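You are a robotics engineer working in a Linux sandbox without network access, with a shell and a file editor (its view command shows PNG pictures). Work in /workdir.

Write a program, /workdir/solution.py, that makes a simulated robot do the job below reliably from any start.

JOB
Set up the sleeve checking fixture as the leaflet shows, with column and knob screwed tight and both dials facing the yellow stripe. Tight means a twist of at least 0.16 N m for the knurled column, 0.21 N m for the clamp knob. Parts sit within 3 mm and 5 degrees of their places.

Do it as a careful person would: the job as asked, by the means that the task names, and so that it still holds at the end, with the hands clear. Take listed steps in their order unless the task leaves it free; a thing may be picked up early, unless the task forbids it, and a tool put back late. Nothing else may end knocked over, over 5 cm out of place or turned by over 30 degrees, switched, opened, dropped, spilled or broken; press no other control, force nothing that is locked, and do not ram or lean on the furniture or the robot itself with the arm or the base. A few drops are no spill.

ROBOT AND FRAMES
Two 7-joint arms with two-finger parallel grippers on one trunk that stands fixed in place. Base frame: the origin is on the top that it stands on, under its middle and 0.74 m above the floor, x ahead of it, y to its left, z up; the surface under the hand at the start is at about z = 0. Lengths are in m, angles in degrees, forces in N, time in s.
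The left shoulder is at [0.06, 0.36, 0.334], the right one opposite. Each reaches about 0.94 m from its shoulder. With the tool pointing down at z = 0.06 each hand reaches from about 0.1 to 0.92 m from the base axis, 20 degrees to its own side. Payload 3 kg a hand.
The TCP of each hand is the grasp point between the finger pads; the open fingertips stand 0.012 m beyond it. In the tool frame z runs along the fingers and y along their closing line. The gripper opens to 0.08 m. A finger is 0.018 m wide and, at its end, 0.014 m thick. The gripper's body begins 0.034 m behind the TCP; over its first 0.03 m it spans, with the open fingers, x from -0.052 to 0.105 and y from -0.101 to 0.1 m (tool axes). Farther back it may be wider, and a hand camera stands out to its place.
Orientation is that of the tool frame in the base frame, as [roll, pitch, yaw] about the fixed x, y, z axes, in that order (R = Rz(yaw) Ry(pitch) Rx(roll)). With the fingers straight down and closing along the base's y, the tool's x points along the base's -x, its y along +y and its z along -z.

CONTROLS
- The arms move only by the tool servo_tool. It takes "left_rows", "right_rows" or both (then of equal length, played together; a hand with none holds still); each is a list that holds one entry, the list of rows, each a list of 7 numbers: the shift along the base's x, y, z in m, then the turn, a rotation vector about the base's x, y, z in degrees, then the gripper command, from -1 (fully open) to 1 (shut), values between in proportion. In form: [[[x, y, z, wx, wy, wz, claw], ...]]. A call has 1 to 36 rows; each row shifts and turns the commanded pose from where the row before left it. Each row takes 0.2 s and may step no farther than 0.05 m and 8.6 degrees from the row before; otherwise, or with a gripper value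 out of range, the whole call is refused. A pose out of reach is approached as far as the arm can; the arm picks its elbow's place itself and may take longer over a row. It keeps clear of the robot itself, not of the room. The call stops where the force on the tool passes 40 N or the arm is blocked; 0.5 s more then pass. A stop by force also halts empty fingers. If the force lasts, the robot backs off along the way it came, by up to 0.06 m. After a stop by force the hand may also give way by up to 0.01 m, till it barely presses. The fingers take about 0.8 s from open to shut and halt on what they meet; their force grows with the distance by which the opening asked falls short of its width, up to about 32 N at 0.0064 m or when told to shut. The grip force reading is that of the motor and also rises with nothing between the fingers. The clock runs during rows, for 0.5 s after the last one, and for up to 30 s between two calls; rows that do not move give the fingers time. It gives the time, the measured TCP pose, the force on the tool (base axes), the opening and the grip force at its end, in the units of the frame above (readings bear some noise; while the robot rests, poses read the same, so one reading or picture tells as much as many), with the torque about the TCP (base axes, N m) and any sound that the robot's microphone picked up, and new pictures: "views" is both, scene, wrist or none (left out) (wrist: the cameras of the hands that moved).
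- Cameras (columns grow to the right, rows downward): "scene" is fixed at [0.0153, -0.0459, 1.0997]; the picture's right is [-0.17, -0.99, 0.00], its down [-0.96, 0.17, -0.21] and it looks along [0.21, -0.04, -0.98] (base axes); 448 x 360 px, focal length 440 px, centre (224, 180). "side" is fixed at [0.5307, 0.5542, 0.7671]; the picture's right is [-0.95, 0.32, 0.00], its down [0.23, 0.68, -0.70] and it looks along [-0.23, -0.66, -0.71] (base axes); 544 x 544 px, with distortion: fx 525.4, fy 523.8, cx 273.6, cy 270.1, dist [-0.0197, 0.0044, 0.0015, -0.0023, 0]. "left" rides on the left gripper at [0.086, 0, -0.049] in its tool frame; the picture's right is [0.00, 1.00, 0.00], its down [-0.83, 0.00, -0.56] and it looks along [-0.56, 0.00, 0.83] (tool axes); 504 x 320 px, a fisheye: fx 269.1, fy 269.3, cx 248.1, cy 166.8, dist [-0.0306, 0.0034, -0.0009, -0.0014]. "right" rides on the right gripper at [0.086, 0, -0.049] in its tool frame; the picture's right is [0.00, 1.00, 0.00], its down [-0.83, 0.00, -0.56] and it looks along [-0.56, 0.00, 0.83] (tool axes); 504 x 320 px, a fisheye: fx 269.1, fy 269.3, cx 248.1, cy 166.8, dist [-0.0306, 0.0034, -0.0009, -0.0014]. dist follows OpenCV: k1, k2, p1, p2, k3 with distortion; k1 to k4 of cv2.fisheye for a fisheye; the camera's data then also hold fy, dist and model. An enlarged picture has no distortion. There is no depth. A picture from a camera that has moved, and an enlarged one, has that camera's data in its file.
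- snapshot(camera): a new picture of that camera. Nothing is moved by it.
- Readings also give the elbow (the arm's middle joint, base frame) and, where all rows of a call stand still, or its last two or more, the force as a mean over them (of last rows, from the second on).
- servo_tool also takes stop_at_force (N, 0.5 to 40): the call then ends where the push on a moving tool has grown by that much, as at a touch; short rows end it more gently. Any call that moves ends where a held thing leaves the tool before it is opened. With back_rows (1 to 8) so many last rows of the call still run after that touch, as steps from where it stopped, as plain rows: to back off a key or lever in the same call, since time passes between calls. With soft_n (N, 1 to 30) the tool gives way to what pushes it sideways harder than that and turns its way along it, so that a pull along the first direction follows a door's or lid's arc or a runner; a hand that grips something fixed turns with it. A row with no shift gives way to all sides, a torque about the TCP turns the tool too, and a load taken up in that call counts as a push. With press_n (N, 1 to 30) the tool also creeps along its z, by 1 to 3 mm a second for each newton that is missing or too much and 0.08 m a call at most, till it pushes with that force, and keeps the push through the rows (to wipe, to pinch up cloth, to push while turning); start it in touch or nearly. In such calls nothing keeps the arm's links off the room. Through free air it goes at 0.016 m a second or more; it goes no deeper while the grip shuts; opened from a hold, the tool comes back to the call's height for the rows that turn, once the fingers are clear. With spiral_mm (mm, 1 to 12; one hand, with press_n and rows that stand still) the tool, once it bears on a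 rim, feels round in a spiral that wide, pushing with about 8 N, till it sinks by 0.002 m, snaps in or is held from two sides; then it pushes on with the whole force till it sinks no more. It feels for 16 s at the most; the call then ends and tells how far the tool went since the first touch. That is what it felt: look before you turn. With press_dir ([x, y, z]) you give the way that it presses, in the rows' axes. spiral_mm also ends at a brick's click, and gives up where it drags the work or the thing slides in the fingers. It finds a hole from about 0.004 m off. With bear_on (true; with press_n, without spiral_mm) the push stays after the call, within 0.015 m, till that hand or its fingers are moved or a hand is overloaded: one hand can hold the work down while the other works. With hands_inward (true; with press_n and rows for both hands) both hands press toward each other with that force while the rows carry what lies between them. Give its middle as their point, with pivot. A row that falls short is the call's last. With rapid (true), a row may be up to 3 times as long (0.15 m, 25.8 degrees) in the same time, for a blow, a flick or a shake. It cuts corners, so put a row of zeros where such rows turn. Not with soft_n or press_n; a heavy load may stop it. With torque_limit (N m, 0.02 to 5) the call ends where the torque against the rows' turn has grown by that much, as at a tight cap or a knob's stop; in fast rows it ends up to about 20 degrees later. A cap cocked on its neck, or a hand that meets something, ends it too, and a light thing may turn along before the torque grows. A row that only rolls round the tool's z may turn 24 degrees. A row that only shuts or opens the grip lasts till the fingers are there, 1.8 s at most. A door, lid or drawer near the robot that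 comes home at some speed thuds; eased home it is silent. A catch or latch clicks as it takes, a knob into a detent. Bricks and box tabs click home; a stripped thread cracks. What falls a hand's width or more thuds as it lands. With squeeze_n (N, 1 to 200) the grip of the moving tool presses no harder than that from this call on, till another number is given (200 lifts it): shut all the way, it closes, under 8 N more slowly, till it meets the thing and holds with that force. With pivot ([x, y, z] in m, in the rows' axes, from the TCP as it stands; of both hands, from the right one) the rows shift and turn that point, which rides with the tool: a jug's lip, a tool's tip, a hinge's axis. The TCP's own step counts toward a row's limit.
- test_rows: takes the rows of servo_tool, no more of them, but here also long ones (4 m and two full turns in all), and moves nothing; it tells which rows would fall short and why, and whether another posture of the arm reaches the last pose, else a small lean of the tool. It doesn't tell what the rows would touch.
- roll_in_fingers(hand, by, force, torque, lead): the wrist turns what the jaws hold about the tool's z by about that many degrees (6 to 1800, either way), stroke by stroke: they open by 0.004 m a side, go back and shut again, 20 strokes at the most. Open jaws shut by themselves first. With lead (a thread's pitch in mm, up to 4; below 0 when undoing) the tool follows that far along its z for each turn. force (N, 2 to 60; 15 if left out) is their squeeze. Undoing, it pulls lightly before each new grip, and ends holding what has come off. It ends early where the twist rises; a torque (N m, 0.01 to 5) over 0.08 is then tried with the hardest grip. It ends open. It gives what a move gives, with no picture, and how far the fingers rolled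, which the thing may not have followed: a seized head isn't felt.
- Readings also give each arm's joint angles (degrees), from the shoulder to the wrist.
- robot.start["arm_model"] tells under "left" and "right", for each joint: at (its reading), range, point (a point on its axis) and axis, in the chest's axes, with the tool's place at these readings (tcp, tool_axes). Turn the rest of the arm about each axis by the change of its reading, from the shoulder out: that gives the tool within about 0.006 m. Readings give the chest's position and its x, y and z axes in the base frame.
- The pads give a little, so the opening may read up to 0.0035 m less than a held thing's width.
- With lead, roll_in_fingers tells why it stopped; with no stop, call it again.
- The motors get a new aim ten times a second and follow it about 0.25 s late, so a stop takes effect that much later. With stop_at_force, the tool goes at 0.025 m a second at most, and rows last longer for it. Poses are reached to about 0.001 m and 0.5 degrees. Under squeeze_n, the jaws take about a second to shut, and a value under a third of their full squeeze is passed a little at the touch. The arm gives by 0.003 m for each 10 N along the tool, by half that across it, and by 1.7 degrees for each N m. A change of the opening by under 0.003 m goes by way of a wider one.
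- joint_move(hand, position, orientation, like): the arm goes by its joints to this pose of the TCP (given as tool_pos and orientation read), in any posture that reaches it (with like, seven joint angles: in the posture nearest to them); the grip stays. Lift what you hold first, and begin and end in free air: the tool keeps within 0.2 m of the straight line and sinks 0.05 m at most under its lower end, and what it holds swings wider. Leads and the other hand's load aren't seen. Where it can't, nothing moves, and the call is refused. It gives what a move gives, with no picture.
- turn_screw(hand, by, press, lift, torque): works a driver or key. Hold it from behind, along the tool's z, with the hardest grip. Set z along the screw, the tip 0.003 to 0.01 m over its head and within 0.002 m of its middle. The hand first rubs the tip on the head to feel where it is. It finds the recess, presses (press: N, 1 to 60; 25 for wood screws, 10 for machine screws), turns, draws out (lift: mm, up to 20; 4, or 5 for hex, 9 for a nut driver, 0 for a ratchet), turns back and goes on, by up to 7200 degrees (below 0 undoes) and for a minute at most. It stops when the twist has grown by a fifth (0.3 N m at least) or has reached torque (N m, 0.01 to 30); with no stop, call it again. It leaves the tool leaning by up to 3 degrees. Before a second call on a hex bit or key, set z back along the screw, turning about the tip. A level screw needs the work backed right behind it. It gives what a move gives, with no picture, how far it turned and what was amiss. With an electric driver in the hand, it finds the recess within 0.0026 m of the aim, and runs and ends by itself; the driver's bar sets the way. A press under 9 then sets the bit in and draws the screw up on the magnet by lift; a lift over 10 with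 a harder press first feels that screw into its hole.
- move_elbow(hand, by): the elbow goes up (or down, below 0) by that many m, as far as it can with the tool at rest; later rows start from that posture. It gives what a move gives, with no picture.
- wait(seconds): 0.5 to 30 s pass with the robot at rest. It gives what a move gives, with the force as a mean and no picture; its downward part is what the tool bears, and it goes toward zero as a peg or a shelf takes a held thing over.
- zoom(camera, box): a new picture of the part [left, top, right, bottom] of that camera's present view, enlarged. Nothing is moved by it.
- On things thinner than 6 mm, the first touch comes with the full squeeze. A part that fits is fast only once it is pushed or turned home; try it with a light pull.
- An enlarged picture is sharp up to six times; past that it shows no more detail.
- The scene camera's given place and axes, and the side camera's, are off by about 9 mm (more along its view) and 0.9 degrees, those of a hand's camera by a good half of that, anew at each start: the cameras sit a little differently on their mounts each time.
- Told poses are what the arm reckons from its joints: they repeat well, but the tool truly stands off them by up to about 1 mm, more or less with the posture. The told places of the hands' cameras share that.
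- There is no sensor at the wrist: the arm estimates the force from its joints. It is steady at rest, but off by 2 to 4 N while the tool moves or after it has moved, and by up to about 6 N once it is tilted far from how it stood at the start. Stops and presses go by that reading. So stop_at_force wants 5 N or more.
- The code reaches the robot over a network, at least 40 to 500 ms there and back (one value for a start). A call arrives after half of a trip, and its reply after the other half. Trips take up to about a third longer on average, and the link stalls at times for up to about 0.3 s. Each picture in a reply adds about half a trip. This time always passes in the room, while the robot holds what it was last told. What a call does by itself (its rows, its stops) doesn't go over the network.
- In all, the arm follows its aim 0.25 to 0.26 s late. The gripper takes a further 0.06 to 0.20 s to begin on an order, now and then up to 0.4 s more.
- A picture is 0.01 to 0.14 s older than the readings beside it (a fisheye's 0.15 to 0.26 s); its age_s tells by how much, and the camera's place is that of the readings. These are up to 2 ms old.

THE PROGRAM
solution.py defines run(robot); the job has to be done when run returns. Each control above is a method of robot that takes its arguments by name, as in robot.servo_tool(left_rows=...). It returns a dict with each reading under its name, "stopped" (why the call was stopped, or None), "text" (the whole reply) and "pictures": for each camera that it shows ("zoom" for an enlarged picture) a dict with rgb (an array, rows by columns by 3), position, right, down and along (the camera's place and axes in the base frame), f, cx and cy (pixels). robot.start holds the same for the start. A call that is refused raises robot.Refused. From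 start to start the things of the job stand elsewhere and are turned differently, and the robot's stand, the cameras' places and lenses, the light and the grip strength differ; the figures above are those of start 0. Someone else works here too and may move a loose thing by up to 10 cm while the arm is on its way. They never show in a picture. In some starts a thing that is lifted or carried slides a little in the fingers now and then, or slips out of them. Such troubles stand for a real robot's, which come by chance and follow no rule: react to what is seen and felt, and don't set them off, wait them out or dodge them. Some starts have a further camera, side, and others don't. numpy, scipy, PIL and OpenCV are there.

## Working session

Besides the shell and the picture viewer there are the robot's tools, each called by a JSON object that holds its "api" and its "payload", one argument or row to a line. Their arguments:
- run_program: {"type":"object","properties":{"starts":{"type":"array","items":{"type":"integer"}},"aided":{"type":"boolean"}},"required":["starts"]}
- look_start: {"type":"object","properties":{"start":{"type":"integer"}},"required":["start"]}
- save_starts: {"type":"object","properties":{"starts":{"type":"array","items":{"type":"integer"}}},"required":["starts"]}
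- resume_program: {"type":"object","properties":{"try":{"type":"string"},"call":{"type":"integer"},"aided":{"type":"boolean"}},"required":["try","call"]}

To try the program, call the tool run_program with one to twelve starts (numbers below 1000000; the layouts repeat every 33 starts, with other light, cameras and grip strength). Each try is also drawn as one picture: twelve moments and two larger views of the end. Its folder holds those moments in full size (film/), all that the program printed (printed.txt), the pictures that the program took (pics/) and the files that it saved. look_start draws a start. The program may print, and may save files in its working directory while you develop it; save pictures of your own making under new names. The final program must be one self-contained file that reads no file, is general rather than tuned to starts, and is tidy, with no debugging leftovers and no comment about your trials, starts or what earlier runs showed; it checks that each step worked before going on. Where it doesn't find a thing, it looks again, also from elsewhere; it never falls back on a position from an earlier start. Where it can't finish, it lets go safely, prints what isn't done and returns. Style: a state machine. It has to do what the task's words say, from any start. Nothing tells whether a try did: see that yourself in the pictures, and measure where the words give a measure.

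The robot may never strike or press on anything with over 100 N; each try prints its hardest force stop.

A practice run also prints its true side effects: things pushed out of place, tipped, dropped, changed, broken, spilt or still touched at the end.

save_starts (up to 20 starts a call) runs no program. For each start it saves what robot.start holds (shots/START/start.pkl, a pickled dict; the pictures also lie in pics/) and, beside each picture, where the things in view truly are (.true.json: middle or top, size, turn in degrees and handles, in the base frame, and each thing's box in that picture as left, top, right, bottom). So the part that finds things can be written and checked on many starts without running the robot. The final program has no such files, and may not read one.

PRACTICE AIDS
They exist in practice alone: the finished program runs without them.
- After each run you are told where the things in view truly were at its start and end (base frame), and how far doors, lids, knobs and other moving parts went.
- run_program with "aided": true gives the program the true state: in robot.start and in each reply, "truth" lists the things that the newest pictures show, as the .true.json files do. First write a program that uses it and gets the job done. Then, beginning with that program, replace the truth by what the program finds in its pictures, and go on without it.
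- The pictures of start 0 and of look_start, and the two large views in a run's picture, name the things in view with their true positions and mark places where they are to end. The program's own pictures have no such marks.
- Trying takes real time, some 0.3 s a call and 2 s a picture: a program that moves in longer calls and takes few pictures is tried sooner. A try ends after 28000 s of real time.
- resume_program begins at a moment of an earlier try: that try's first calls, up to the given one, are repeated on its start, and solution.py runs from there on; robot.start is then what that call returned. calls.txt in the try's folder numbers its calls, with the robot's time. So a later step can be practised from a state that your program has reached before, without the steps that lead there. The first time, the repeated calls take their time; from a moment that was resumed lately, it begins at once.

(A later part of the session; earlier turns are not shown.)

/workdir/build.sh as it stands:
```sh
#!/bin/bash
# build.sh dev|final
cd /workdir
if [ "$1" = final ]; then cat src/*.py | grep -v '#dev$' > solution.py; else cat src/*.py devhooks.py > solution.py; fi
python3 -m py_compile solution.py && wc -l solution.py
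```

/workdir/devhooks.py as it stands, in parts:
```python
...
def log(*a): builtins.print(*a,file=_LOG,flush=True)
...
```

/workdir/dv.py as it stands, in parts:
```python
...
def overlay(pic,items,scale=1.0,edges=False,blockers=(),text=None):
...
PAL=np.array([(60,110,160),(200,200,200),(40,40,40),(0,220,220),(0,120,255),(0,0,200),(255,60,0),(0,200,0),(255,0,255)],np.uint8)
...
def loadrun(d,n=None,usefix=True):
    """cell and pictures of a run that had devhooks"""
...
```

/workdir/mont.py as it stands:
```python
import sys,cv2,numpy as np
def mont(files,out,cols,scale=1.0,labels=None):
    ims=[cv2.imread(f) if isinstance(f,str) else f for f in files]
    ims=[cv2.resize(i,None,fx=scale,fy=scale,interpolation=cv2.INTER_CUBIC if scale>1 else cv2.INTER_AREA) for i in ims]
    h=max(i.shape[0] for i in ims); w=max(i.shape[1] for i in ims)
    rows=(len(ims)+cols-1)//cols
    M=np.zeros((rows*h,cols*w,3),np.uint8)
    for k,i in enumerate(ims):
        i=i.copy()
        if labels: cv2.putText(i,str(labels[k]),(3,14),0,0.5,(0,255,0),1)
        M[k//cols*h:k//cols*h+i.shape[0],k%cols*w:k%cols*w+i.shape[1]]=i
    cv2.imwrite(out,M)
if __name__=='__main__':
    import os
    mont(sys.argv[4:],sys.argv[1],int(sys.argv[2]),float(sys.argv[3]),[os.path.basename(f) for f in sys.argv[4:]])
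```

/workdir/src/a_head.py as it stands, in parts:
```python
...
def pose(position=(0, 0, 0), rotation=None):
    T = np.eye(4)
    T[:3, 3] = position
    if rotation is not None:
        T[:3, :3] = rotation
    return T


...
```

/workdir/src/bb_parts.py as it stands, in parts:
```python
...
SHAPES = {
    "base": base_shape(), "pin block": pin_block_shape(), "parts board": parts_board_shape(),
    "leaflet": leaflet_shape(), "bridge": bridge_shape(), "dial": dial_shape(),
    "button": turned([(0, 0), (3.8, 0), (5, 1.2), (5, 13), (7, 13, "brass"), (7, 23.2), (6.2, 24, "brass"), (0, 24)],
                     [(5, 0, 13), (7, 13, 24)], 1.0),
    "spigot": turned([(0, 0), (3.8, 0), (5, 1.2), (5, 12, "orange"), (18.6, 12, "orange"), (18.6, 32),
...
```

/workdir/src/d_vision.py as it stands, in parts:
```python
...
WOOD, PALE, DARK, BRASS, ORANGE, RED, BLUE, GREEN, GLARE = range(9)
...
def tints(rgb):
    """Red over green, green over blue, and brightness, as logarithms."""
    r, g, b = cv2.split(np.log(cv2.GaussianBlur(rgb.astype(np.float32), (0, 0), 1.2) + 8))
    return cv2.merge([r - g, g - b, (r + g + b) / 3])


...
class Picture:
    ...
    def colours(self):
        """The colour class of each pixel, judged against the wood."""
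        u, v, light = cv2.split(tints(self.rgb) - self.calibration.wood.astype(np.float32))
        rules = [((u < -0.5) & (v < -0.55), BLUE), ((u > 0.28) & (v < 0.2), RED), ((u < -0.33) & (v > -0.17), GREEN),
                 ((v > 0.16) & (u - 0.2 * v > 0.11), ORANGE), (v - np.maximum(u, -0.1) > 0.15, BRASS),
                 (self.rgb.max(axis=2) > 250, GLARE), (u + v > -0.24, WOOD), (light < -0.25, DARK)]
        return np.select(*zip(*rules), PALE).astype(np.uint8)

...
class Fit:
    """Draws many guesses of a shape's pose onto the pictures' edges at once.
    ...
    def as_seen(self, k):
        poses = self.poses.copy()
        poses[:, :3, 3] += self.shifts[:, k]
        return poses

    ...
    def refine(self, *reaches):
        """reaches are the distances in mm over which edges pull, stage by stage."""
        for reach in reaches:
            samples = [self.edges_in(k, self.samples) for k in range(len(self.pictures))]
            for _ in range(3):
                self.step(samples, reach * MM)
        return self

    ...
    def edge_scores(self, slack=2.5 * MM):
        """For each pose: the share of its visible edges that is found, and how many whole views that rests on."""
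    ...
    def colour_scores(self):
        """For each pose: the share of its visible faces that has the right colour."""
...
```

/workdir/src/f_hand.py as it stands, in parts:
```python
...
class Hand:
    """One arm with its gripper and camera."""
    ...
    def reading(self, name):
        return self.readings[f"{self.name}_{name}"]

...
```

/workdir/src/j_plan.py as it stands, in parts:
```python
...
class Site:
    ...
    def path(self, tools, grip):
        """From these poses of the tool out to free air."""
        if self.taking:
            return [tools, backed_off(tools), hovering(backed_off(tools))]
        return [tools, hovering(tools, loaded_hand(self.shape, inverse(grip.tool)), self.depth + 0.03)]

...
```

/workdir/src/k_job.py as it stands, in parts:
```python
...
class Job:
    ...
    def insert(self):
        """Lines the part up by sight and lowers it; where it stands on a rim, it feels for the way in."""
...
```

```bash
cd /workdir && sed -n '/EXAMINE spigot/,$p' runs/017_start0/log.txt | cut -c1-330 | head -70; echo ======; cut -c1-200 runs/017_start4/log.txt | head -120
```

```text
EXAMINE spigot t=383 real=194 cpu=67
  examine spigot 0.82 [ 0.187 -0.004  0.017] -> [ 0.187  -0.0041  0.0179] tilt 1 [53, 54] False | truth err [-0.  -0.1  0.9] tilt 0 yaw -80.0
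PLAN spigot t=392 real=198 cpu=69
TAKE spigot t=392 real=200 cpu=71
    plan left tilt 0 cost 2.1 open 8.0 to_seat True pad [ 0.   0.  37.3] leave [ 0.3402 -0.0793  0.0473]
    shift spigot [-0.1  0.1  0.3] 0.7 55
    closed 36.3 [ 0.  -0.9  0.9]
CARRY spigot t=410 real=205 cpu=71
    hold spigot [-2.   0.7 -0.2] [ 0.2 -0.2  0. ] 0.63 56 36.3
INSERT spigot t=414 real=208 cpu=71
    hold spigot [0.2 0.  0.3] [0.1 0.  0. ] 0.61 57 36.3
    shift base [0.2 0.1 0. ] 0.59 57
    down -0.6 drop -0.0 True [ 0.2 -0.3 -0.2]
CHECK spigot t=429 real=214 cpu=72
    shift base [ 0.4 -0.1 -0. ] 0.64 58
    seated spigot [-0.1  0.1 -0.2] 0.6 0.71 [0.92] [58] | truth err [1.  0.8 0.4] tilt 0 yaw 40.0
CHOOSE spigot t=431 real=216 cpu=72
EXAMINE column t=431 real=216 cpu=72
  examine column 0.31 [ 0.24  -0.213  0.044] -> [ 0.2402 -0.2129  0.0433] tilt 0 [59, 60] False | truth err [ 0.2  0.1 -1.7] tilt 0 yaw -146.0
 candidate column 0.81 [ 0.241 -0.213  0.045] | truth err [ 0.7  0.4 -0.3] tilt 0 yaw -146.0
CHOOSE column t=449 real=224 cpu=75
EXAMINE column t=449 real=224 cpu=75
  examine column 0.31 [ 0.24  -0.212  0.044] -> [ 0.2399 -0.2129  0.0428] tilt 0 [62, 63] False | truth err [-0.1  0.1 -2.2] tilt 0 yaw -146.0
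 candidate column 0.81 [ 0.241 -0.213  0.044] | truth err [ 0.6  0.3 -0.9] tilt 0 yaw -146.0
CHOOSE column t=466 real=232 cpu=78
EXAMINE column t=466 real=232 cpu=78
  examine column 0.31 [ 0.241 -0.213  0.044] -> [ 0.24   -0.2128  0.0429] tilt 0 [65, 66] False | truth err [-0.   0.2 -2.1] tilt 0 yaw -146.0
 candidate column 0.81 [ 0.241 -0.213  0.045] | truth err [ 0.6  0.4 -0. ] tilt 0 yaw -146.0
CHOOSE column t=483 real=240 cpu=80
EXAMINE column t=483 real=240 cpu=80
  examine column 0.31 [ 0.241 -0.213  0.045] -> [ 0.24   -0.2127  0.0432] tilt 0 [68, 69] False | truth err [ 0.   0.3 -1.8] tilt 0 yaw -146.0
 candidate column 0.81 [ 0.241 -0.213  0.044] | truth err [ 1.   0.4 -1.3] tilt 0 yaw -146.0
CHOOSE column t=501 real=248 cpu=83
EXAMINE column t=501 real=248 cpu=83
  examine column 0.3 [ 0.241 -0.213  0.044] -> [ 0.2399 -0.2128  0.0433] tilt 0 [71, 72] False | truth err [-0.1  0.2 -1.7] tilt 0 yaw -146.0
 candidate column 0.82 [ 0.241 -0.213  0.044] | truth err [ 0.6 -0.1 -1.2] tilt 0 yaw -146.0
CHOOSE column t=518 real=256 cpu=85
EXAMINE column t=518 real=256 cpu=85
  examine column 0.31 [ 0.24  -0.213  0.044] -> [ 0.2401 -0.2128  0.0433] tilt 0 [74, 75] False | truth err [ 0.1  0.2 -1.7] tilt 0 yaw -146.0
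 candidate column 0.82 [ 0.24  -0.213  0.045] | truth err [ 0.3  0.1 -0.3] tilt 0 yaw -146.0
CHOOSE column t=535 real=265 cpu=88
EXAMINE column t=535 real=265 cpu=88
  examine column 0.3 [ 0.24  -0.212  0.044] -> [ 0.2399 -0.2126  0.0432] tilt 0 [77, 78] False | truth err [-0.1  0.4 -1.8] tilt 0 yaw -146.0
 candidate column 0.81 [ 0.241 -0.213  0.045] | truth err [0.6 0.  0.1] tilt 0 yaw -146.0
CHOOSE column t=553 real=273 cpu=91
EXAMINE column t=553 real=273 cpu=91
  examine column 0.31 [ 0.24  -0.213  0.044] -> [ 0.2402 -0.2128  0.0431] tilt 0 [80, 81] False | truth err [ 0.2  0.2 -1.9] tilt 0 yaw -146.0
 candidate column 0.81 [ 0.241 -0.213  0.045] | truth err [ 0.6  0.4 -0.2] tilt 0 yaw -146.0
CHOOSE column t=571 real=282 cpu=94
EXAMINE column t=571 real=282 cpu=94
  examine column 0.3 [ 0.241 -0.213  0.045] -> [ 0.2399 -0.2126  0.0432] tilt 0 [83, 84] False | truth err [-0.1  0.4 -1.8] tilt 0 yaw -146.0
 candidate column 0.81 [ 0.24  -0.213  0.044] | truth err [ 0.4  0.1 -0.9] tilt 0 yaw -146.0
CHOOSE column t=588 real=290 cpu=96
EXAMINE column t=588 real=290 cpu=96
  examine column 0.32 [ 0.24  -0.213  0.044] -> [ 0.2401 -0.2127  0.0433] tilt 0 [86, 87] False | truth err [ 0.1  0.3 -1.7] tilt 0 yaw -146.0
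 candidate column 0.81 [ 0.241 -0.213  0.045] | truth err [ 0.6  0.2 -0.1] tilt 0 yaw -146.0
CHOOSE column t=605 real=298 cpu=99
GIVE_UP column t=605 real=298 cpu=99
END 300
======
SURVEY None t=0 real=0 cpu=1
sightings [0, 1, 1, 1, 3, 1, 1, 1]
calibrated 0.25 [-1.6, 2.2, 1.8, 4.6, -5.8, 2.0, 0.2, 0.2, 0.2, -5.6, 0.8, -3.6, 1.2, 0.6, 2.3, -0.2, -0.2, 0.2] [[-0.0, 0.0, -0.0], [0.1, 0.1, -0.1], [0.4, -0.2, 0.2], [-0.3, 0.3, -0.2], [-0.1, 0.1, 
large [('base', [0.3403, -0.1295, 0.0]), ('parts board', [0.327, -0.4136, -0.0]), ('pin block', [0.3136, 0.1341, 0.0]), ('leaflet', [0.6129, -0.1299, 0.0])]
 candidate column 0.8 [ 0.172 -0.583  0.043] | truth err [-1.   0.  -2.3] tilt 0 yaw 65.0
 candidate spigot 0.76 [ 0.477 -0.123  0.019] | truth err [ 0.3 -0.1  1.6] tilt 0 yaw -147.0
 candidate button 0.76 [0.45  0.052 0.012] | truth err [ 0.4  0.4 -0.2] tilt 0 yaw -84.0
 candidate washer 0.75 [ 0.315 -0.258  0.01 ] | truth err [ 0.2 -0.5 -0.4] tilt 0 yaw 54.0
 candidate bush 0.74 [ 0.215 -0.02   0.011] | truth err [ 0.3 -0.8  0.8] tilt 0 yaw 169.0
 candidate button 0.74 [0.476 0.204 0.014] | truth err [ 0.3 -0.   2.1] tilt 0 yaw 136.0
 candidate sleeve 0.71 [ 0.543 -0.441  0.014] | truth err [-0.2 -0.7 -0.9] tilt 0 yaw -95.0
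 candidate bush 0.7 [0.491 0.253 0.006] | truth err [-1.4  0.3 -3.5] tilt 0 yaw -86.0
 candidate button 0.7 [0.12  0.257 0.005] | truth err [ 0.8  2.6 -6.9] tilt 0 yaw 59.0
 candidate bridge 0.68 [ 0.186 -0.206  0.01 ] | truth err [ 1.2  0.6 -0.1] tilt 3 yaw -61.0
 candidate knob 0.61 [ 0.422 -0.311  0.018] | truth err [-0.3  0.   0.1] tilt 0 yaw -71.0
 candidate dial 0.59 [ 0.375 -0.407  0.013] | truth err [-0.3 -1.9 -3.7] tilt 90 yaw -161.0
  examine dial 0.52 [ 0.375 -0.407  0.013] -> [ 0.3749 -0.4062  0.0158] tilt 92 [30, 31] False | truth err [-0.1 -1.2 -1.2] tilt 90 yaw -161.0
 candidate dial 0.55 [ 0.272 -0.495  0.017] | truth err [ 0.1 -1.1 -0.1] tilt 90 yaw 7.0
  examine dial 0.57 [ 0.272 -0.495  0.017] -> [ 0.2715 -0.4966  0.0185] tilt 91 [32, 33] False | truth err [-0.5 -2.6  1.5] tilt 90 yaw 7.0
 candidate pillar 0.53 [ 0.378 -0.009  0.064] | truth err [  52.6 -192.2   14.2] tilt 0 yaw -98.0
  examine pillar 0.23 [ 0.378 -0.009  0.064] -> [ 0.3801 -0.0116  0.0714] tilt 1 [34, 35] False | truth err [  55.1 -194.6   21.4] tilt 0 yaw -98.0
 candidate pillar 0.5 [0.326 0.183 0.06 ] | truth err [ 0.6 -0.1  9.6] tilt 0 yaw -98.0
  examine pillar 0.66 [0.326 0.183 0.06 ] -> [0.3248 0.1833 0.0484] tilt 0 [36, 37] False | truth err [-0.2  0.3 -1.6] tilt 0 yaw -98.0
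CHOOSE None t=278 real=144 cpu=60
EXAMINE button t=278 real=144 cpu=60
  examine button 0.83 [0.451 0.052 0.012] -> [0.4503 0.0525 0.0115] tilt 0 [38, 39] False | truth err [ 0.3  0.5 -0.5] tilt 0 yaw -84.0
PLAN button t=289 real=148 cpu=61
TAKE button t=289 real=149 cpu=62
    plan left tilt 0 cost 1.7 open 8.0 to_seat True pad [ 0.   0.  26.8] leave [ 0.3123 -0.1294  0.0358]
    shift button [ 0.3 -0.8  0.2] 0.76 40
    closed 12.9 [ 2.4  0.1 -1.8]
CARRY button t=314 real=156 cpu=62
    hold button [ 1.6 -0.2  0.4] [-0.2 -0.8 -0. ] 0.71 41 12.9
INSERT button t=321 real=160 cpu=62
    hold button [ 0.2  0.1 -0.4] [-0.2 -0.1 -0. ] 0.7 42 12.9
    shift base [-0.   0.   0.1] 0.51 42
    down 0.9 drop -0.0 False [1.6 1.  5.6]
CHECK button t=338 real=166 cpu=63
    shift base [-0.3  0.2  0.4] 0.61 43
    seated button [0.2 0.3 0.4] 0.3 0.58 [1.] [43] | truth err [1.1 0.6 0.9] tilt 0 yaw 51.0
CHOOSE button t=342 real=168 cpu=63
EXAMINE button t=342 real=168 cpu=63
  examine button 0.82 [0.476 0.204 0.012] -> [0.4761 0.2039 0.0125] tilt 0 [44, 45] False | truth err [ 0.1 -0.1  0.5] tilt 0 yaw 136.0
PLAN button t=355 real=173 cpu=65
TAKE button t=355 real=174 cpu=65
    plan left tilt 0 cost 1.0 open 8.0 to_seat True pad [ 0.   0.  26.8] leave [ 0.3543 -0.1053  0.0358]
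    shift button [ 0.7 -0.7  0.1] 0.77 46
    closed 12.9 [0.5 0.4 0.2]
   !! TAKE the button slipped out of the fingers
RECOVER button t=378 real=180 cpu=65
CHOOSE button t=379 real=180 cpu=65
EXAMINE button t=379 real=180 cpu=65
  examine button 0.82 [0.12  0.257 0.005] -> [0.1192 0.2545 0.0122] tilt 1 [47, 48] False | truth err [0.2 0.5 0.2] tilt 0 yaw 59.0
PLAN button t=396 real=188 cpu=68
TAKE button t=396 real=189 cpu=69
    plan right tilt -30 cost 10.4 open 8.0 to_seat True pad [13.2  0.  25. ] leave [ 0.3552 -0.1048  0.0388]
    shift button [-0.   0.4  0.4] 0.78 49
CHOOSE button t=419 real=195 cpu=69
EXAMINE button t=419 real=195 cpu=69
  examine button 0.77 [0.119 0.255 0.012] -> [0.119  0.2543 0.0125] tilt 1 [50, 51] False | truth err [0.  0.3 0.5] tilt 0 yaw 59.0
PLAN button t=431 real=201 cpu=72
TAKE button t=431 real=202 cpu=73
    plan right tilt -30 cost 10.4 open 8.0 to_seat True pad [13.2  0.  25. ] leave [ 0.3552 -0.1048  0.0388]
    shift button [0.3 0.5 0.3] 0.77 52
CHOOSE button t=451 real=208 cpu=74
EXAMINE button t=451 real=208 cpu=74
  examine button 0.78 [0.119 0.254 0.012] -> [0.1192 0.2545 0.0126] tilt 1 [53, 54] False | truth err [0.2 0.5 0.6] tilt 0 yaw 59.0
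PLAN button t=463 real=215 cpu=77
TAKE button t=463 real=216 cpu=78
    plan right tilt -30 cost 10.4 open 8.0 to_seat True pad [13.2  0.  25. ] leave [ 0.3552 -0.1048  0.0388]
    shift button [0.2 0.5 0.5] 0.79 55
CHOOSE button t=484 real=221 cpu=78
EXAMINE button t=484 real=221 cpu=78
  examine button 0.79 [0.119 0.255 0.012] -> [0.1189 0.2546 0.0123] tilt 1 [56, 57] False | truth err [-0.1  0.6  0.3] tilt 0 yaw 59.0
PLAN button t=496 real=228 cpu=81
TAKE button t=496 real=229 cpu=82
    plan right tilt -30 cost 10.4 open 8.0 to_seat True pad [13.2  0.  25. ] leave [ 0.3552 -0.1048  0.0388]
    shift button [0.3 0.4 0.3] 0.78 58
CHOOSE button t=517 real=234 cpu=82
EXAMINE button t=517 real=234 cpu=82
  examine button 0.77 [0.119 0.255 0.012] -> [0.119  0.2543 0.0122] tilt 0 [59, 60] False | truth err [0.  0.3 0.2] tilt 0 yaw 59.0
PLAN button t=529 real=241 cpu=85
TAKE button t=529 real=242 cpu=86
    plan right tilt -30 cost 10.4 open 8.0 to_seat True pad [13.2  0.  25. ] leave [ 0.3552 -0.1048  0.0388]
    shift button [0.2 0.4 0.4] 0.76 61
CHOOSE button t=551 real=248 cpu=86
EXAMINE button t=551 real=248 cpu=86
  examine button 0.78 [0.119 0.254 0.012] -> [0.1191 0.2545 0.0124] tilt 1 [62, 63] False | truth err [0.1 0.5 0.4] tilt 0 yaw 59.0
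PLAN button t=564 real=255 cpu=89
TAKE button t=564 real=256 cpu=90
    plan right tilt -30 cost 10.4 open 8.0 to_seat True pad [13.2  0.  25. ] leave [ 0.3552 -0.1048  0.0388]
    shift button [-0.2  0.3  0.5] 0.78 64
CHOOSE button t=585 real=261 cpu=90
EXAMINE button t=585 real=261 cpu=90
  examine button 0.78 [0.119 0.255 0.012] -> [0.119  0.2546 0.0123] tilt 1 [65, 66] False | truth err [-0.   0.6  0.3] tilt 0 yaw 59.0
PLAN button t=597 real=268 cpu=93
TAKE button t=597 real=270 cpu=94
    plan right tilt -30 cost 10.4 open 8.0 to_seat True pad [13.2  0.  25. ] leave [ 0.3552 -0.1048  0.0388]
    shift button [-0.   0.4  0.4] 0.8 67
CHOOSE button t=618 real=275 cpu=95
EXAMINE button t=618 real=275 cpu=95
  examine button 0.78 [0.119 0.255 0.012] -> [0.1189 0.2545 0.0125] tilt 1 [68, 69] False | truth err [-0.1  0.5  0.5] tilt 0 yaw 59.0
PLAN button t=630 real=282 cpu=98
TAKE button t=630 real=283 cpu=99
    plan right tilt -30 cost 10.4 open 8.0 to_seat True pad [13.2  0.  25. ] leave [ 0.3552 -0.1048  0.0388]
    shift button [0.1 0.5 0.5] 0.79 70
CHOOSE button t=651 real=288 cpu=99
EXAMINE button t=651 real=288 cpu=99
  examine button 0.79 [0.119 0.255 0.012] -> [0.119  0.2546 0.012 ] tilt 1 [71, 72] False | truth err [0.  0.6 0. ] tilt 0 yaw 59.0
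PLAN button t=663 real=295 cpu=102
TAKE button t=663 real=296 cpu=103
    plan right tilt -30 cost 10.4 open 8.0 to_seat True pad [13.2  0.  25. ] leave [ 0.3552 -0.1048  0.0388]
    shift button [0.1 0.4 0.4] 0.78 73
CHOOSE button t=684 real=302 cpu=103
GIVE_UP button t=684 real=302 cpu=103
END 304
```

```bash
cd /workdir && head -5 runs/017_start4/calls.txt | cut -c1-400; grep -n "" runs/017_start4/calls.txt | sed -n '176,200p' | cut -c1-330; cat > tmp/v1.py <<'E'
import sys; sys.path.insert(0,'/workdir')
from dv import *
c,pics=loadrun('runs/017_start0',[59,60])
T=pose((0.24,-0.2129,0.0))
f=Fit(SHAPES['column'],[T],pics,samples=300).refine(2,1,.5)
print(f.edge_scores(),f.colour_scores(),f.poses[0][:3,3],f.shifts)
ims=[]
for k,p in enumerate(pics):
    ims+= [overlay(p,[(SHAPES['column'],f.as_seen(k)[0])],1.0,edges=False), PAL[p.colours]]
cv2.imwrite('tmp/o.png',np.vstack([np.hstack(ims[:2]),np.hstack(ims[2:])]))
E
timeout 100 python3 tmp/v1.py
```

```text
1 1.2 s servo_tool
2 2.8 s servo_tool
3 4.4 s joint_move
4 7.3 s joint_move
5 9.6 s joint_move
176:176 372.5 s servo_tool
177:177 373.9 s servo_tool
178:178 375.8 s servo_tool
179:179 378.0 s servo_tool
180:180 379.1 s servo_tool
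181:181 382.9 s joint_move
182:182 385.5 s joint_move
183:183 388.7 s joint_move
184:184 390.1 s wait
185:185 390.6 s zoom
186:186 394.9 s joint_move
187:187 396.3 s wait
188:188 396.8 s zoom
189:189 401.0 s joint_move
190:190 403.7 s joint_move
191:191 405.6 s servo_tool
192:192 409.7 s servo_tool
193:193 411.1 s wait
194:194 411.5 s zoom
195:195 413.0 s servo_tool
196:196 415.0 s servo_tool
197:197 416.6 s servo_tool
198:198 418.7 s servo_tool
199:199 421.9 s joint_move
200:200 423.3 s joint_move
(array([0.6168127]), array([2.])) [0.32183767] [ 0.24019668 -0.2129536  -0.0010467 ] [[[ 2.53723177e-04 -1.46505085e-04  1.90884354e-05]
  [-2.40859555e-04  1.49351781e-04  5.76219827e-05]]]
```

View /workdir/tmp/o.png

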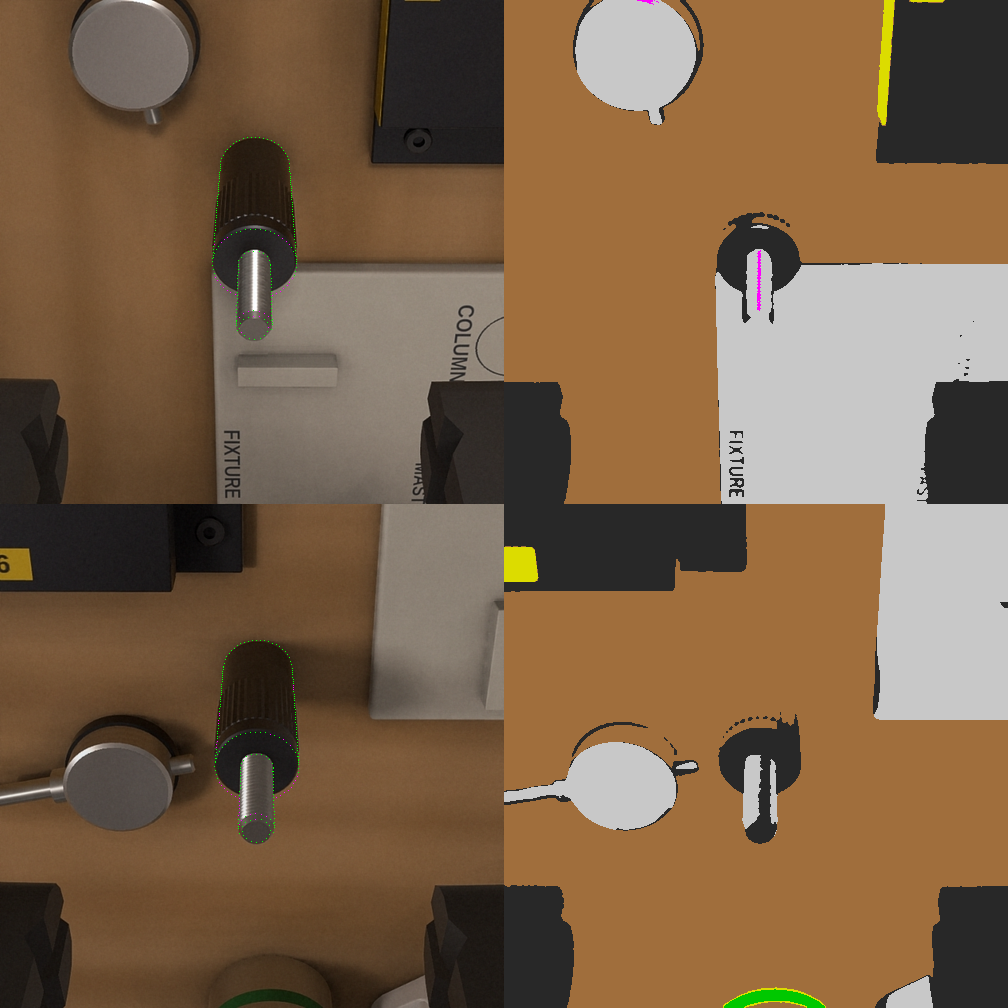

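```bash
cd /workdir && cat > tmp/v1.py <<'E'
import sys; sys.path.insert(0,'/workdir')
from dv import *
c,pics=loadrun('runs/017_start0',[59,60])
for p,pts in zip(pics,[[(255,170),(255,200),(230,190),(160,135),(360,165),(300,150)],[(255,165),(255,200),(235,190),(330,170),(125,235),(255,470)]]):
    t=tints(p.rgb)-p.calibration.wood
    print([t[y,x].round(2).tolist() for x,y in pts])
# darkest wood-class values over many pictures
for d in ['runs/017_start0','runs/017_start4']:
    c,pics=loadrun(d,21)
    v=np.concatenate([(tints(p.rgb)-p.calibration.wood)[...,2][p.colours==WOOD] for p in pics])
    print(np.percentile(v,[.1,.5,1,2,5,50]).round(2))
E
timeout 100 python3 tmp/v1.py
```

```text
[[-0.019999999552965164, -0.03999999910593033, -1.0499999523162842], [-0.029999999329447746, -0.05999999865889549, -1.1100000143051147], [-0.019999999552965164, 0.0, -1.0499999523162842], [0.0, 0.0, -0.25999999046325684], [0.019999999552965164, 0.029999999329447746, -0.20000000298023224], [0.009999999776482582, 0.009999999776482582, -0.1899999976158142]]
[[-0.009999999776482582, 0.029999999329447746, -1.190000057220459], [-0.019999999552965164, -0.029999999329447746, -1.1799999475479126], [0.0, -0.009999999776482582, -1.2100000381469727], [-0.0, -0.0, -0.5799999833106995], [0.03999999910593033, 0.05999999865889549, -0.5899999737739563], [0.0, 0.029999999329447746, -0.5299999713897705]]
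[-1.24 -0.86 -0.7  -0.57 -0.4  -0.  ]
[-1.18 -0.82 -0.64 -0.51 -0.33 -0.  ]
```

```bash
cd /workdir && cp -r src bak/src_2150 && python3 - <<'E'
import re
def sub(f,a,b,n=1):
    s=open(f).read(); assert s.count(a)>=1,(f,a); open(f,'w').write(s.replace(a,b) if n==0 else s.replace(a,b,n))
sub('src/d_vision.py','(self.rgb.max(axis=2) > 250, GLARE), (u + v > -0.24, WOOD), (light < -0.25, DARK)]','(self.rgb.max(axis=2) > 250, GLARE), ((u + v > -0.24) & (light > -0.8), WOOD), (light < -0.25, DARK)]')
E
cat > ed.py <<'E'
def sub(f,a,b,n=1):
    f='/workdir/src/'+f if '/' not in f else f
    s=open(f).read(); assert s.count(a)>=1,(f,a); assert n==0 or s.count(a)==n,(f,a,s.count(a)); open(f,'w').write(s.replace(a,b))
E
cat >> devhooks.py <<'E'
_call=Hand.call
_TRACE=open('trace.txt','w')
def _c(s,control,**a):
    rows=a.get(s.name+'_rows')
    d={k:v for k,v in a.items() if not k.endswith('_rows') and k not in('like','hand')}
    if rows: d['sum']=(np.sum(rows[0],axis=0)[:6]*[1e3,1e3,1e3,1,1,1]).round(1).tolist(); d['n']=len(rows[0]); d['claw']=round(rows[0][-1][6],2)
    if 'position' in d: d['position']=np.round(d['position'],3).tolist(); d['orientation']=np.round(d['orientation']).tolist()
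    try: r=_call(s,control,**a)
    except Exception as e:
        builtins.print(s.name,control,d,'EXC',e,file=_TRACE,flush=True); log('      exc',s.name,control,str(e)[:150]); raise
    builtins.print(r['time_s'],s.name,control,d,'->',np.round(s.reading('tool_pos'),4).tolist(),s.reading('orientation'),'F',s.reading('wrist_force'),s.reading('wrist_torque'),'gap',s.opening,'q',s.reading('joint angles'),r['stopped'] or '',file=_TRACE,flush=True)
    if r['stopped'] and a.get('stop_at_force',99)>9: log('      stop',r['time_s'],control,d,r['stopped'][:200])
    return r
Hand.call=_c
E
./build.sh dev
```

```text
2323 solution.py
```

{"api": "run_program", "payload": {
  "starts": [0,4],
  "aided": true
}}

```text
start 0: the program ran to its end; ended at 1835 s after 909 calls; force stops 0; side effects: none; picture: runs/018_start0/film.png
truly, at the start (base frame, m): rest button middle [0.171, -0.06, 0.012], turned -28.0 degrees; rest button middle [0.483, 0.202, 0.012], turned 168.0 degrees; rest button middle [0.565, 0.208, 0.012], turned -107.0 degrees; centring spigot middle [0.187, -0.004, 0.017], turned -80.0 degrees; guide pillar middle [0.308, 0.283, 0.05], turned -97.0 degrees; master sleeve middle [0.067, -0.219, 0.015], turned 56.0 degrees; gauge bridge middle [0.227, -0.458, 0.017], turned -139.0 degrees; thick washer middle [0.453, -0.473, 0.012], turned -103.0 degrees; stem bush middle [0.461, 0.078, 0.01], turned -121.0 degrees; dial gauge middle [0.196, -0.144, 0.009], turned 12.0 degrees; stem bush middle [0.231, -0.071, 0.01], turned -106.0 degrees; dial gauge middle [0.405, -0.554, 0.009], turned -85.0 degrees; knurled column middle [0.24, -0.213, 0.045], turned -146.0 degrees; clamp knob middle [0.565, -0.294, 0.01], turned -63.0 degrees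; fixture leaflet middle [0.611, -0.036, 0.133], turned -90.0 degrees; gauge parts board middle [0.345, -0.375, 0.024], turned -90.0 degrees
truly, at the end (base frame, m): rest button middle [0.312, -0.08, 0.021], turned 66.0 degrees; rest button middle [0.354, -0.056, 0.021], turned -28.0 degrees; rest button middle [0.354, -0.104, 0.021], turned 106.0 degrees; centring spigot middle [0.34, -0.08, 0.026], turned 135.0 degrees; guide pillar middle [0.34, -0.156, 0.053], turned -157.0 degrees; master sleeve middle [0.339, -0.08, 0.048], turned -7.0 degrees; gauge bridge middle [0.341, -0.08, 0.086], turned 90.0 degrees; thick washer middle [0.34, -0.004, 0.096], turned -28.0 degrees; stem bush middle [0.341, -0.107, 0.091], turned 120.0 degrees; dial gauge middle [0.341, -0.053, 0.11], turned -107.0 degrees; stem bush middle [0.341, -0.054, 0.091], turned 128.0 degrees; dial gauge middle [0.158, -0.002, 0.009], turned 118.0 degrees; knurled column middle [0.34, -0.004, 0.067], turned 173.0 degrees; clamp knob middle [0.34, -0.004, 0.11], turned 115.0 degrees
Not done: dial, dial (the left hand was held up: None).

start 4: the program ran to its end; ended at 757 s after 373 calls; force stops 0; side effects: none; picture: runs/018_start4/film.png
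truly, at the start (base frame, m): rest button middle [0.476, 0.204, 0.012], turned 136.0 degrees; rest button middle [0.45, 0.052, 0.012], turned -84.0 degrees; rest button middle [0.119, 0.254, 0.012], turned 59.0 degrees; centring spigot middle [0.477, -0.123, 0.017], turned -147.0 degrees; guide pillar middle [0.325, 0.183, 0.05], turned -98.0 degrees; master sleeve middle [0.543, -0.44, 0.015], turned -95.0 degrees; gauge bridge middle [0.185, -0.207, 0.01], turned -61.0 degrees; thick washer middle [0.315, -0.257, 0.01], turned 54.0 degrees; stem bush middle [0.492, 0.253, 0.01], turned -86.0 degrees; dial gauge middle [0.375, -0.405, 0.017], turned -161.0 degrees; stem bush middle [0.215, -0.019, 0.01], turned 169.0 degrees; dial gauge middle [0.272, -0.494, 0.017], turned 7.0 degrees; knurled column middle [0.173, -0.583, 0.045], turned 65.0 degrees; clamp knob middle [0.422, -0.311, 0.018], turned -71.0 degrees; fixture leaflet middle [0.614, -0.13, 0.133], turned -90.0 degrees; gauge parts board middle [0.327, -0.414, 0.024], turned -91.0 degrees
truly, at the end (base frame, m): rest button middle [0.354, -0.105, 0.021], turned 91.0 degrees; rest button middle [0.312, -0.13, 0.021], turned 51.0 degrees; rest button middle [0.119, 0.254, 0.012], turned 59.0 degrees; centring spigot middle [0.477, -0.123, 0.017], turned -147.0 degrees; guide pillar middle [0.325, 0.183, 0.05], turned -98.0 degrees; master sleeve middle [0.543, -0.44, 0.015], turned -95.0 degrees; gauge bridge middle [0.185, -0.207, 0.01], turned -61.0 degrees; thick washer middle [0.315, -0.257, 0.01], turned 54.0 degrees; stem bush middle [0.492, 0.253, 0.01], turned -86.0 degrees; dial gauge middle [0.375, -0.405, 0.017], turned -161.0 degrees; stem bush middle [0.215, -0.019, 0.01], turned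 169.0 degrees; dial gauge middle [0.272, -0.494, 0.017], turned 7.0 degrees; knurled column middle [0.173, -0.583, 0.045], turned 65.0 degrees; clamp knob middle [0.422, -0.311, 0.018], turned -71.0 degrees; gauge parts board middle [0.327, -0.414, 0.024], turned -91.0 degrees
Not done: button, spigot, column, pillar, sleeve, bridge, washer, knob, bush, bush, dial, dial ().
```

```bash
cd /workdir && grep -n "exc" runs/018_start0/log.txt | head -5| cut -c1-250; sed -n '/EXAMINE column/,$p' runs/018_start0/log.txt | grep -v "^CHOOSE\|^PLAN\|^CARRY\|^CHECK\|^INSERT\|^EXAMINE" | cut -c1-260 | head -150
```

```text
2:      exc right joint_move it found no way there; nothing moved
430:      exc left servo_tool the dial slipped out of the fingers
  examine column 0.58 [ 0.24  -0.213  0.044] -> [ 0.2402 -0.213   0.0433] tilt 0 [59, 60] False | truth err [ 0.2  0.  -1.7] tilt 0 yaw -146.0
TAKE column t=440 real=240 cpu=74
    plan left tilt 0 cost 1.4 open 8.0 to_seat True pad [ 0.   0.  61.3] leave [ 0.3401 -0.0034  0.0833]
    shift column [-0.3  0.1 -0.2] 0.52 61
    closed 25.4 [-0.2  0.  -0.1]
    hold column [ 1.9  0.5 -0.2] [ 0.3 -2.1  0. ] 0.57 62 25.4
    hold column [0.7 0.1 0. ] [ 0. -1.  0.] 0.59 63 25.4
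    shift base [-0.1 -0.2 -0.1] 0.78 63
    down 6.8 drop -0.0 True [ 0.4 -0.7 -2.4]
SCREW column t=473 real=254 cpu=75
    roll 5.0 None time_s: 539.2
left_tool_pos: [0.3405, -0.004, 0.0882]
left_orientation: [178.5, 2.4, -100.9]
left_wrist_force: [0.6, -0.7, 0.1]
left_mean force: [0.43, -0.48, 0.39]
left_wrist_torque: [-0.07, 0.02, 0.0]
left_finger_gap: 0.0403
left_gripper_force: 0.1
left_joint angles: [-9.2, 27.5, 56.4, 140.2, -44.7, 35.1, -196.7]
left_elbow: [0.2551, 0.322, 0.5929]
right_tool_pos: [0.3595, -0.4997, 0.4499]
right
      stop 588.6 roll_in_fingers {'by': 1800, 'force': 15, 'torque': 0.24, 'lead': 1.5} the twist at the wrist rose to the torque asked for
    roll 6.2 the twist at the wrist rose to the torque asked for time_s: 588.6
left_tool_pos: [0.3409, -0.0044, 0.0894]
left_orientation: [-177.1, 1.8, -19.5]
left_wrist_force: [0.1, -0.7, -1.2]
left_mean force: [0.22, -0.58, -1.21]
left_wrist_torque: [-0.01, 0.01, -0.06]
left_finger_gap: 0.04
left_gripper_force: 0.1
left_joint angles: [2.3, 21.2, 46.2, 141.1, -33.9, 31.4, -122.4]
left_elbow: [0.225, 0.294, 0.6079]
right_tool_pos: [0.3595, -0.4997, 0.4499]
righ
    shift base [-0.1 -0.  -0.1] 0.54 64
    seated column [ 0.3  0.2 -0.5] 1.3 0.57 [1.] [64] | truth err [-0.2  1.5  6.3] tilt 0 yaw 173.0
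  examine pillar 0.66 [0.309 0.284 0.05 ] -> [0.3085 0.2836 0.0494] tilt 0 [65, 66] False | truth err [ 0.5  0.6 -0.6] tilt 0 yaw -97.0
TAKE pillar t=612 real=302 cpu=78
    plan right tilt 0 cost 2.5 open 8.0 to_seat True pad [ 0.  0. 65.] leave [ 0.3404 -0.1554  0.075 ]
    shift pillar [-0.6  0.2 -0.2] 0.61 67
    closed 19.5 [0.7 1.9 1.6]
    hold pillar [0.  0.4 1.1] [ 0.  -1.9 -0. ] 0.67 68 19.5
    hold pillar [-0.  -0.2 -0.1] [-0. -0. -0.] 0.66 69 19.5
    shift base [-0.4 -0.1  0.1] 0.62 69
    down -0.9 drop 0.0 False [0.1 2.1 0.2]
    shift base [-0.2 -0.5  0.2] 0.54 70
    seated pillar [ 0.   0.1 -0.5] 1.2 0.63 [1.] [70] | truth err [-0.   0.5  0.1] tilt 0 yaw -158.0
  examine sleeve 0.64 [ 0.067 -0.219  0.015] -> [ 0.0667 -0.2189  0.013 ] tilt 1 [71, 72] False | truth err [-0.3  0.1 -2. ] tilt 0 yaw 56.0
TAKE sleeve t=672 real=342 cpu=85
    plan right tilt 45 cost 11.6 open 8.0 to_seat True pad [-10.6   0.   17.1] leave [ 0.3448 -0.0794  0.0526]
    shift sleeve [-1.  -0.4 -0.2] 0.47 73
    closed 55.8 [0.7 3.3 1.2]
    hold sleeve [-0.9 -0.5 -0.5] [0.  1.5 0. ] 0.6 74 55.5
    hold sleeve [-0.   0.   0.4] [ 0.  -0.3  0.1] 0.61 75 55.5
    shift spigot [0. 0. 0.] 0.0 75
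    down 7.4 drop -0.0 True [-1.2  2.1 -4.4]
    spiral 0.5 [-2.3 -0.7] None time_s: 724.7
left_tool_pos: [0.3596, 0.4994, 0.4503]
left_orientation: [179.9, -0.2, -155.0]
left_wrist_force: [0.2, -1.2, -1.3]
left_mean force: [0.35, -1.67, -0.94]
left_wrist_torque: [0.03, 0.02, -0.06]
left_finger_gap: 0.036
left_gripper_force: 0.0
left_joint angles: [-24.7, -41.6, -0.2, 139.0,
    shift base [-0.   0.  -0.2] 0.61 76
    seated sleeve [-0.2 -0.3 -0.6] 0.2 0.53 [1.] [76] | truth err [-1.   0.   0.5] tilt 0 yaw -7.0
  examine bridge 0.84 [ 0.228 -0.458  0.016] -> [ 0.2269 -0.4581  0.0162] tilt 8 [77, 78] False | truth err [-0.1 -0.1 -0.8] tilt 8 yaw -139.0
TAKE bridge t=748 real=403 cpu=93
    plan left tilt 30 cost 15.8 open 8.0 to_seat True pad [45.5 -0.  39.7] leave [ 0.3404 -0.1386  0.0936]
    shift bridge [0.2 0.5 0.3] 0.8 79
    closed 27.9 [ 0.5 -0.2 -0.3]
    hold bridge [-0.9  0.3  3.5] [ 0.  -4.3 -0.1] 0.7 80 27.9
    hold bridge [-0.1 -0.3  0.6] [-0.  -0.3 -0. ] 0.71 81 27.9
    shift column [0. 0. 0.] 0.0 81
    down -1.9 drop -0.0 False [ 0.3 -0.7 -2. ]
    shift base [-0.1  0.1 -0.1] 0.56 82
    seated bridge [ 0.2 -0.3 -2.3] 0.3 0.78 [0.93] [82] | truth err [0.3 0.8 0.1] tilt 0 yaw 90.0
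    shift base [-0.1  0.1 -0.1] 0.57 83
    seated bridge [ 0.2 -0.4 -2.3] 0.4 0.84 [1.86] [82, 83] | truth err [0.3 0.8 0.1] tilt 0 yaw 90.0
  examine bridge 0.81 [ 0.34  -0.079  0.086] -> [ 0.3404 -0.0795  0.0857] tilt 0 [84, 85] False | truth err [ 0.4  0.5 -0.3] tilt 0 yaw 90.0
TAKE bridge t=808 real=439 cpu=97
    plan left tilt 0 cost 0.0 open 8.0 to_seat True pad [0. 0. 9.] leave [ 0.3402 -0.0794  0.091 ]
    shift bridge [ 0.2 -0.3  0. ] 0.8 86
    closed 27.9 [ 0.7 -1.2 -0.6]
    hold bridge [0.9 0.1 1.2] [-0.   0.  -0.2] 0.72 87 27.9
    hold bridge [-0.2 -0.  -0.2] [-0.  -0.3 -0. ] 0.77 88 27.9
    shift column [0. 0. 0.] 0.0 88
    down -1.7 drop 0.0 False [ 0.7 -1.2 -0.4]
    shift base [ 0.2 -0.4  0.1] 0.74 89
    seated bridge [-0.1 -0.1 -2.3] 0.2 0.79 [0.96] [89] | truth err [-0.2  0.4  0.3] tilt 0 yaw 90.0
    shift base [ 0.3 -0.4  0.1] 0.74 90
    seated bridge [-0.1 -0.3 -2.5] 0.2 0.85 [1.93] [89, 90] | truth err [-0.2  0.4  0.3] tilt 0 yaw 90.0
  examine bridge 0.82 [ 0.34  -0.08   0.086] -> [ 0.3398 -0.0795  0.0855] tilt 0 [91, 92] False | truth err [-0.2  0.5 -0.5] tilt 0 yaw 90.0
TAKE bridge t=852 real=466 cpu=100
    plan left tilt 0 cost 0.0 open 8.0 to_seat True pad [0. 0. 9.] leave [ 0.3402 -0.0794  0.091 ]
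    shift bridge [ 0.1 -0.1  0.1] 0.81 93
    closed 27.9 [ 0.5 -1.2  0.7]
    hold bridge [-0.1  0.3 -1. ] [ 0.  -0.3 -0. ] 0.73 94 27.9
    hold bridge [0.3 0.  0.2] [-0.  0.  0.] 0.75 95 27.9
    shift column [0. 0. 0.] 0.0 95
    down -1.9 drop 0.0 False [ 0.6  0.2 -0.6]
    shift base [ 0.  -0.3  0.1] 0.74 96
    seated bridge [ 0.2 -0.2 -2.1] 0.1 0.8 [0.96] [96] | truth err [0.5 0.6 0.1] tilt 0 yaw 90.0
  examine washer 0.72 [ 0.454 -0.473  0.012] -> [ 0.4534 -0.4731  0.0121] tilt 1 [97, 98] False | truth err [ 0.4 -0.1  0.1] tilt 0 yaw -103.0
TAKE washer t=897 real=492 cpu=103
    plan right tilt 0 cost 1.7 open 8.0 to_seat True pad [ 0.   0.  14.1] leave [ 0.3401 -0.0034  0.1081]
    shift washer [0.1 0.  0.1] 0.7 99
    closed 24.8 [0.1 0.  1.5]
    hold washer [-1.8  0.3  0.1] [ 0.  -0.5  0. ] 0.68 100 24.8
    hold washer [-0.4 -0.2  0.5] [ 0.  -0.2 -0. ] 0.69 101 24.8
    shift column [-0.1  0.   0. ] 0.46 101
    down 14.9 drop 0.0 True [-0.2  2.8  0.2]
      stop 928.5 servo_tool {'press_n': 10, 'spiral_mm': 4, 'press_dir': [0, 0, -1], 'sum': [0.0, 0.0, 0.0, 0.0, 0.0, 0.0], 'n': 1, 'claw': 1.0} stopped in row 1 (right hand): it sank and bears again, or is held from two sides; the commanded pose is now the me
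    spiral -2.6 [-0.9 -0.6] stopped in row 1 (right hand): it sank and bears again, or is held from two sides; the commanded pose is now the measured one time_s: 928.5
left_tool_pos: [0.3592, 0.4993, 0.4498]
left_orientation: [-179.8, -0.1, -154.9]
left_wrist_force: [-0.7, -1.1, 0.2]
left_mean force: [-0.52, -1.53, 0.22]
left_wrist_torque: [0.04, -0.04, 0.08]
left_finger_gap: 0.0338
left_gripper_force: 0.0
left_joint angles: [-24.8, -41.8, -0.2, 139.
    shift base [-0.1 -0.1 -0. ] 0.37 102
    seated washer [ 0.1 -0.2 -1.9] 0.1 0.68 [0.9] [102] | truth err [-0.8  0.1 -0.6] tilt 0 yaw -28.0
  examine knob 0.58 [ 0.565 -0.294  0.017] -> [ 0.5652 -0.2946  0.0102] tilt 1 [103, 104] False | truth err [ 0.2 -0.6  0.2] tilt 0 yaw -63.0
TAKE knob t=945 real=520 cpu=107
    plan right tilt -10 cost 7.9 open 8.0 to_seat False pad [ 1.6  0.  18.4] leave [ 0.5408 -0.3214  0.0184]
    shift knob [-0.2 -0.1  0.1] 0.48 105
    closed 31.9 [ 0.2  2.8 -0.1]
    hold knob [-1.   0.9  0.7] [-0.  -0.4  0. ] 0.55 106 31.9
SET_DOWN knob t=969 real=531 cpu=107
  examine knob 0.59 [ 0.54 -0.32  0.01] -> [ 0.5406 -0.321   0.0108] tilt 1 [107, 108] False | truth err [-0.4  0.   0.8] tilt 0 yaw -33.0
TAKE knob t=990 real=542 cpu=108
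    plan right tilt 0 cost 0.1 open 8.0 to_seat True pad [ 0.   0.  14.5] leave [ 0.3401 -0.0034  0.1165]
    shift knob [ 0.3 -0.   0.4] 0.53 109
    closed 31.9 [-0.6  1.4 -0.8]
    hold knob [-2.4  0.1  1.9] [ 0.  -0.7  0. ] 0.6 110 31.9
    hold knob [-0.4  0.2 -0.1] [-0.  -0.3  0. ] 0.62 111 31.9
    shift column [-0.1 -0.1  0.1] 0.37 111
    down 6.8 drop 0.0 True [-1.8  0.9  1.4]
SCREW knob t=1019 real=557 cpu=109
    roll 1.6 None time_s: 1087.3
left_tool_pos: [0.3591, 0.4994, 0.4497]
left_orientation: [-179.8, -0.1, -154.9]
left_wrist_force: [0.4, -1.3, 0.1]
left_mean force: [0.35, -1.26, 0.17]
left_wrist_torque: [-0.03, 0.09, 0.1]
left_finger_gap: 0.0338
```

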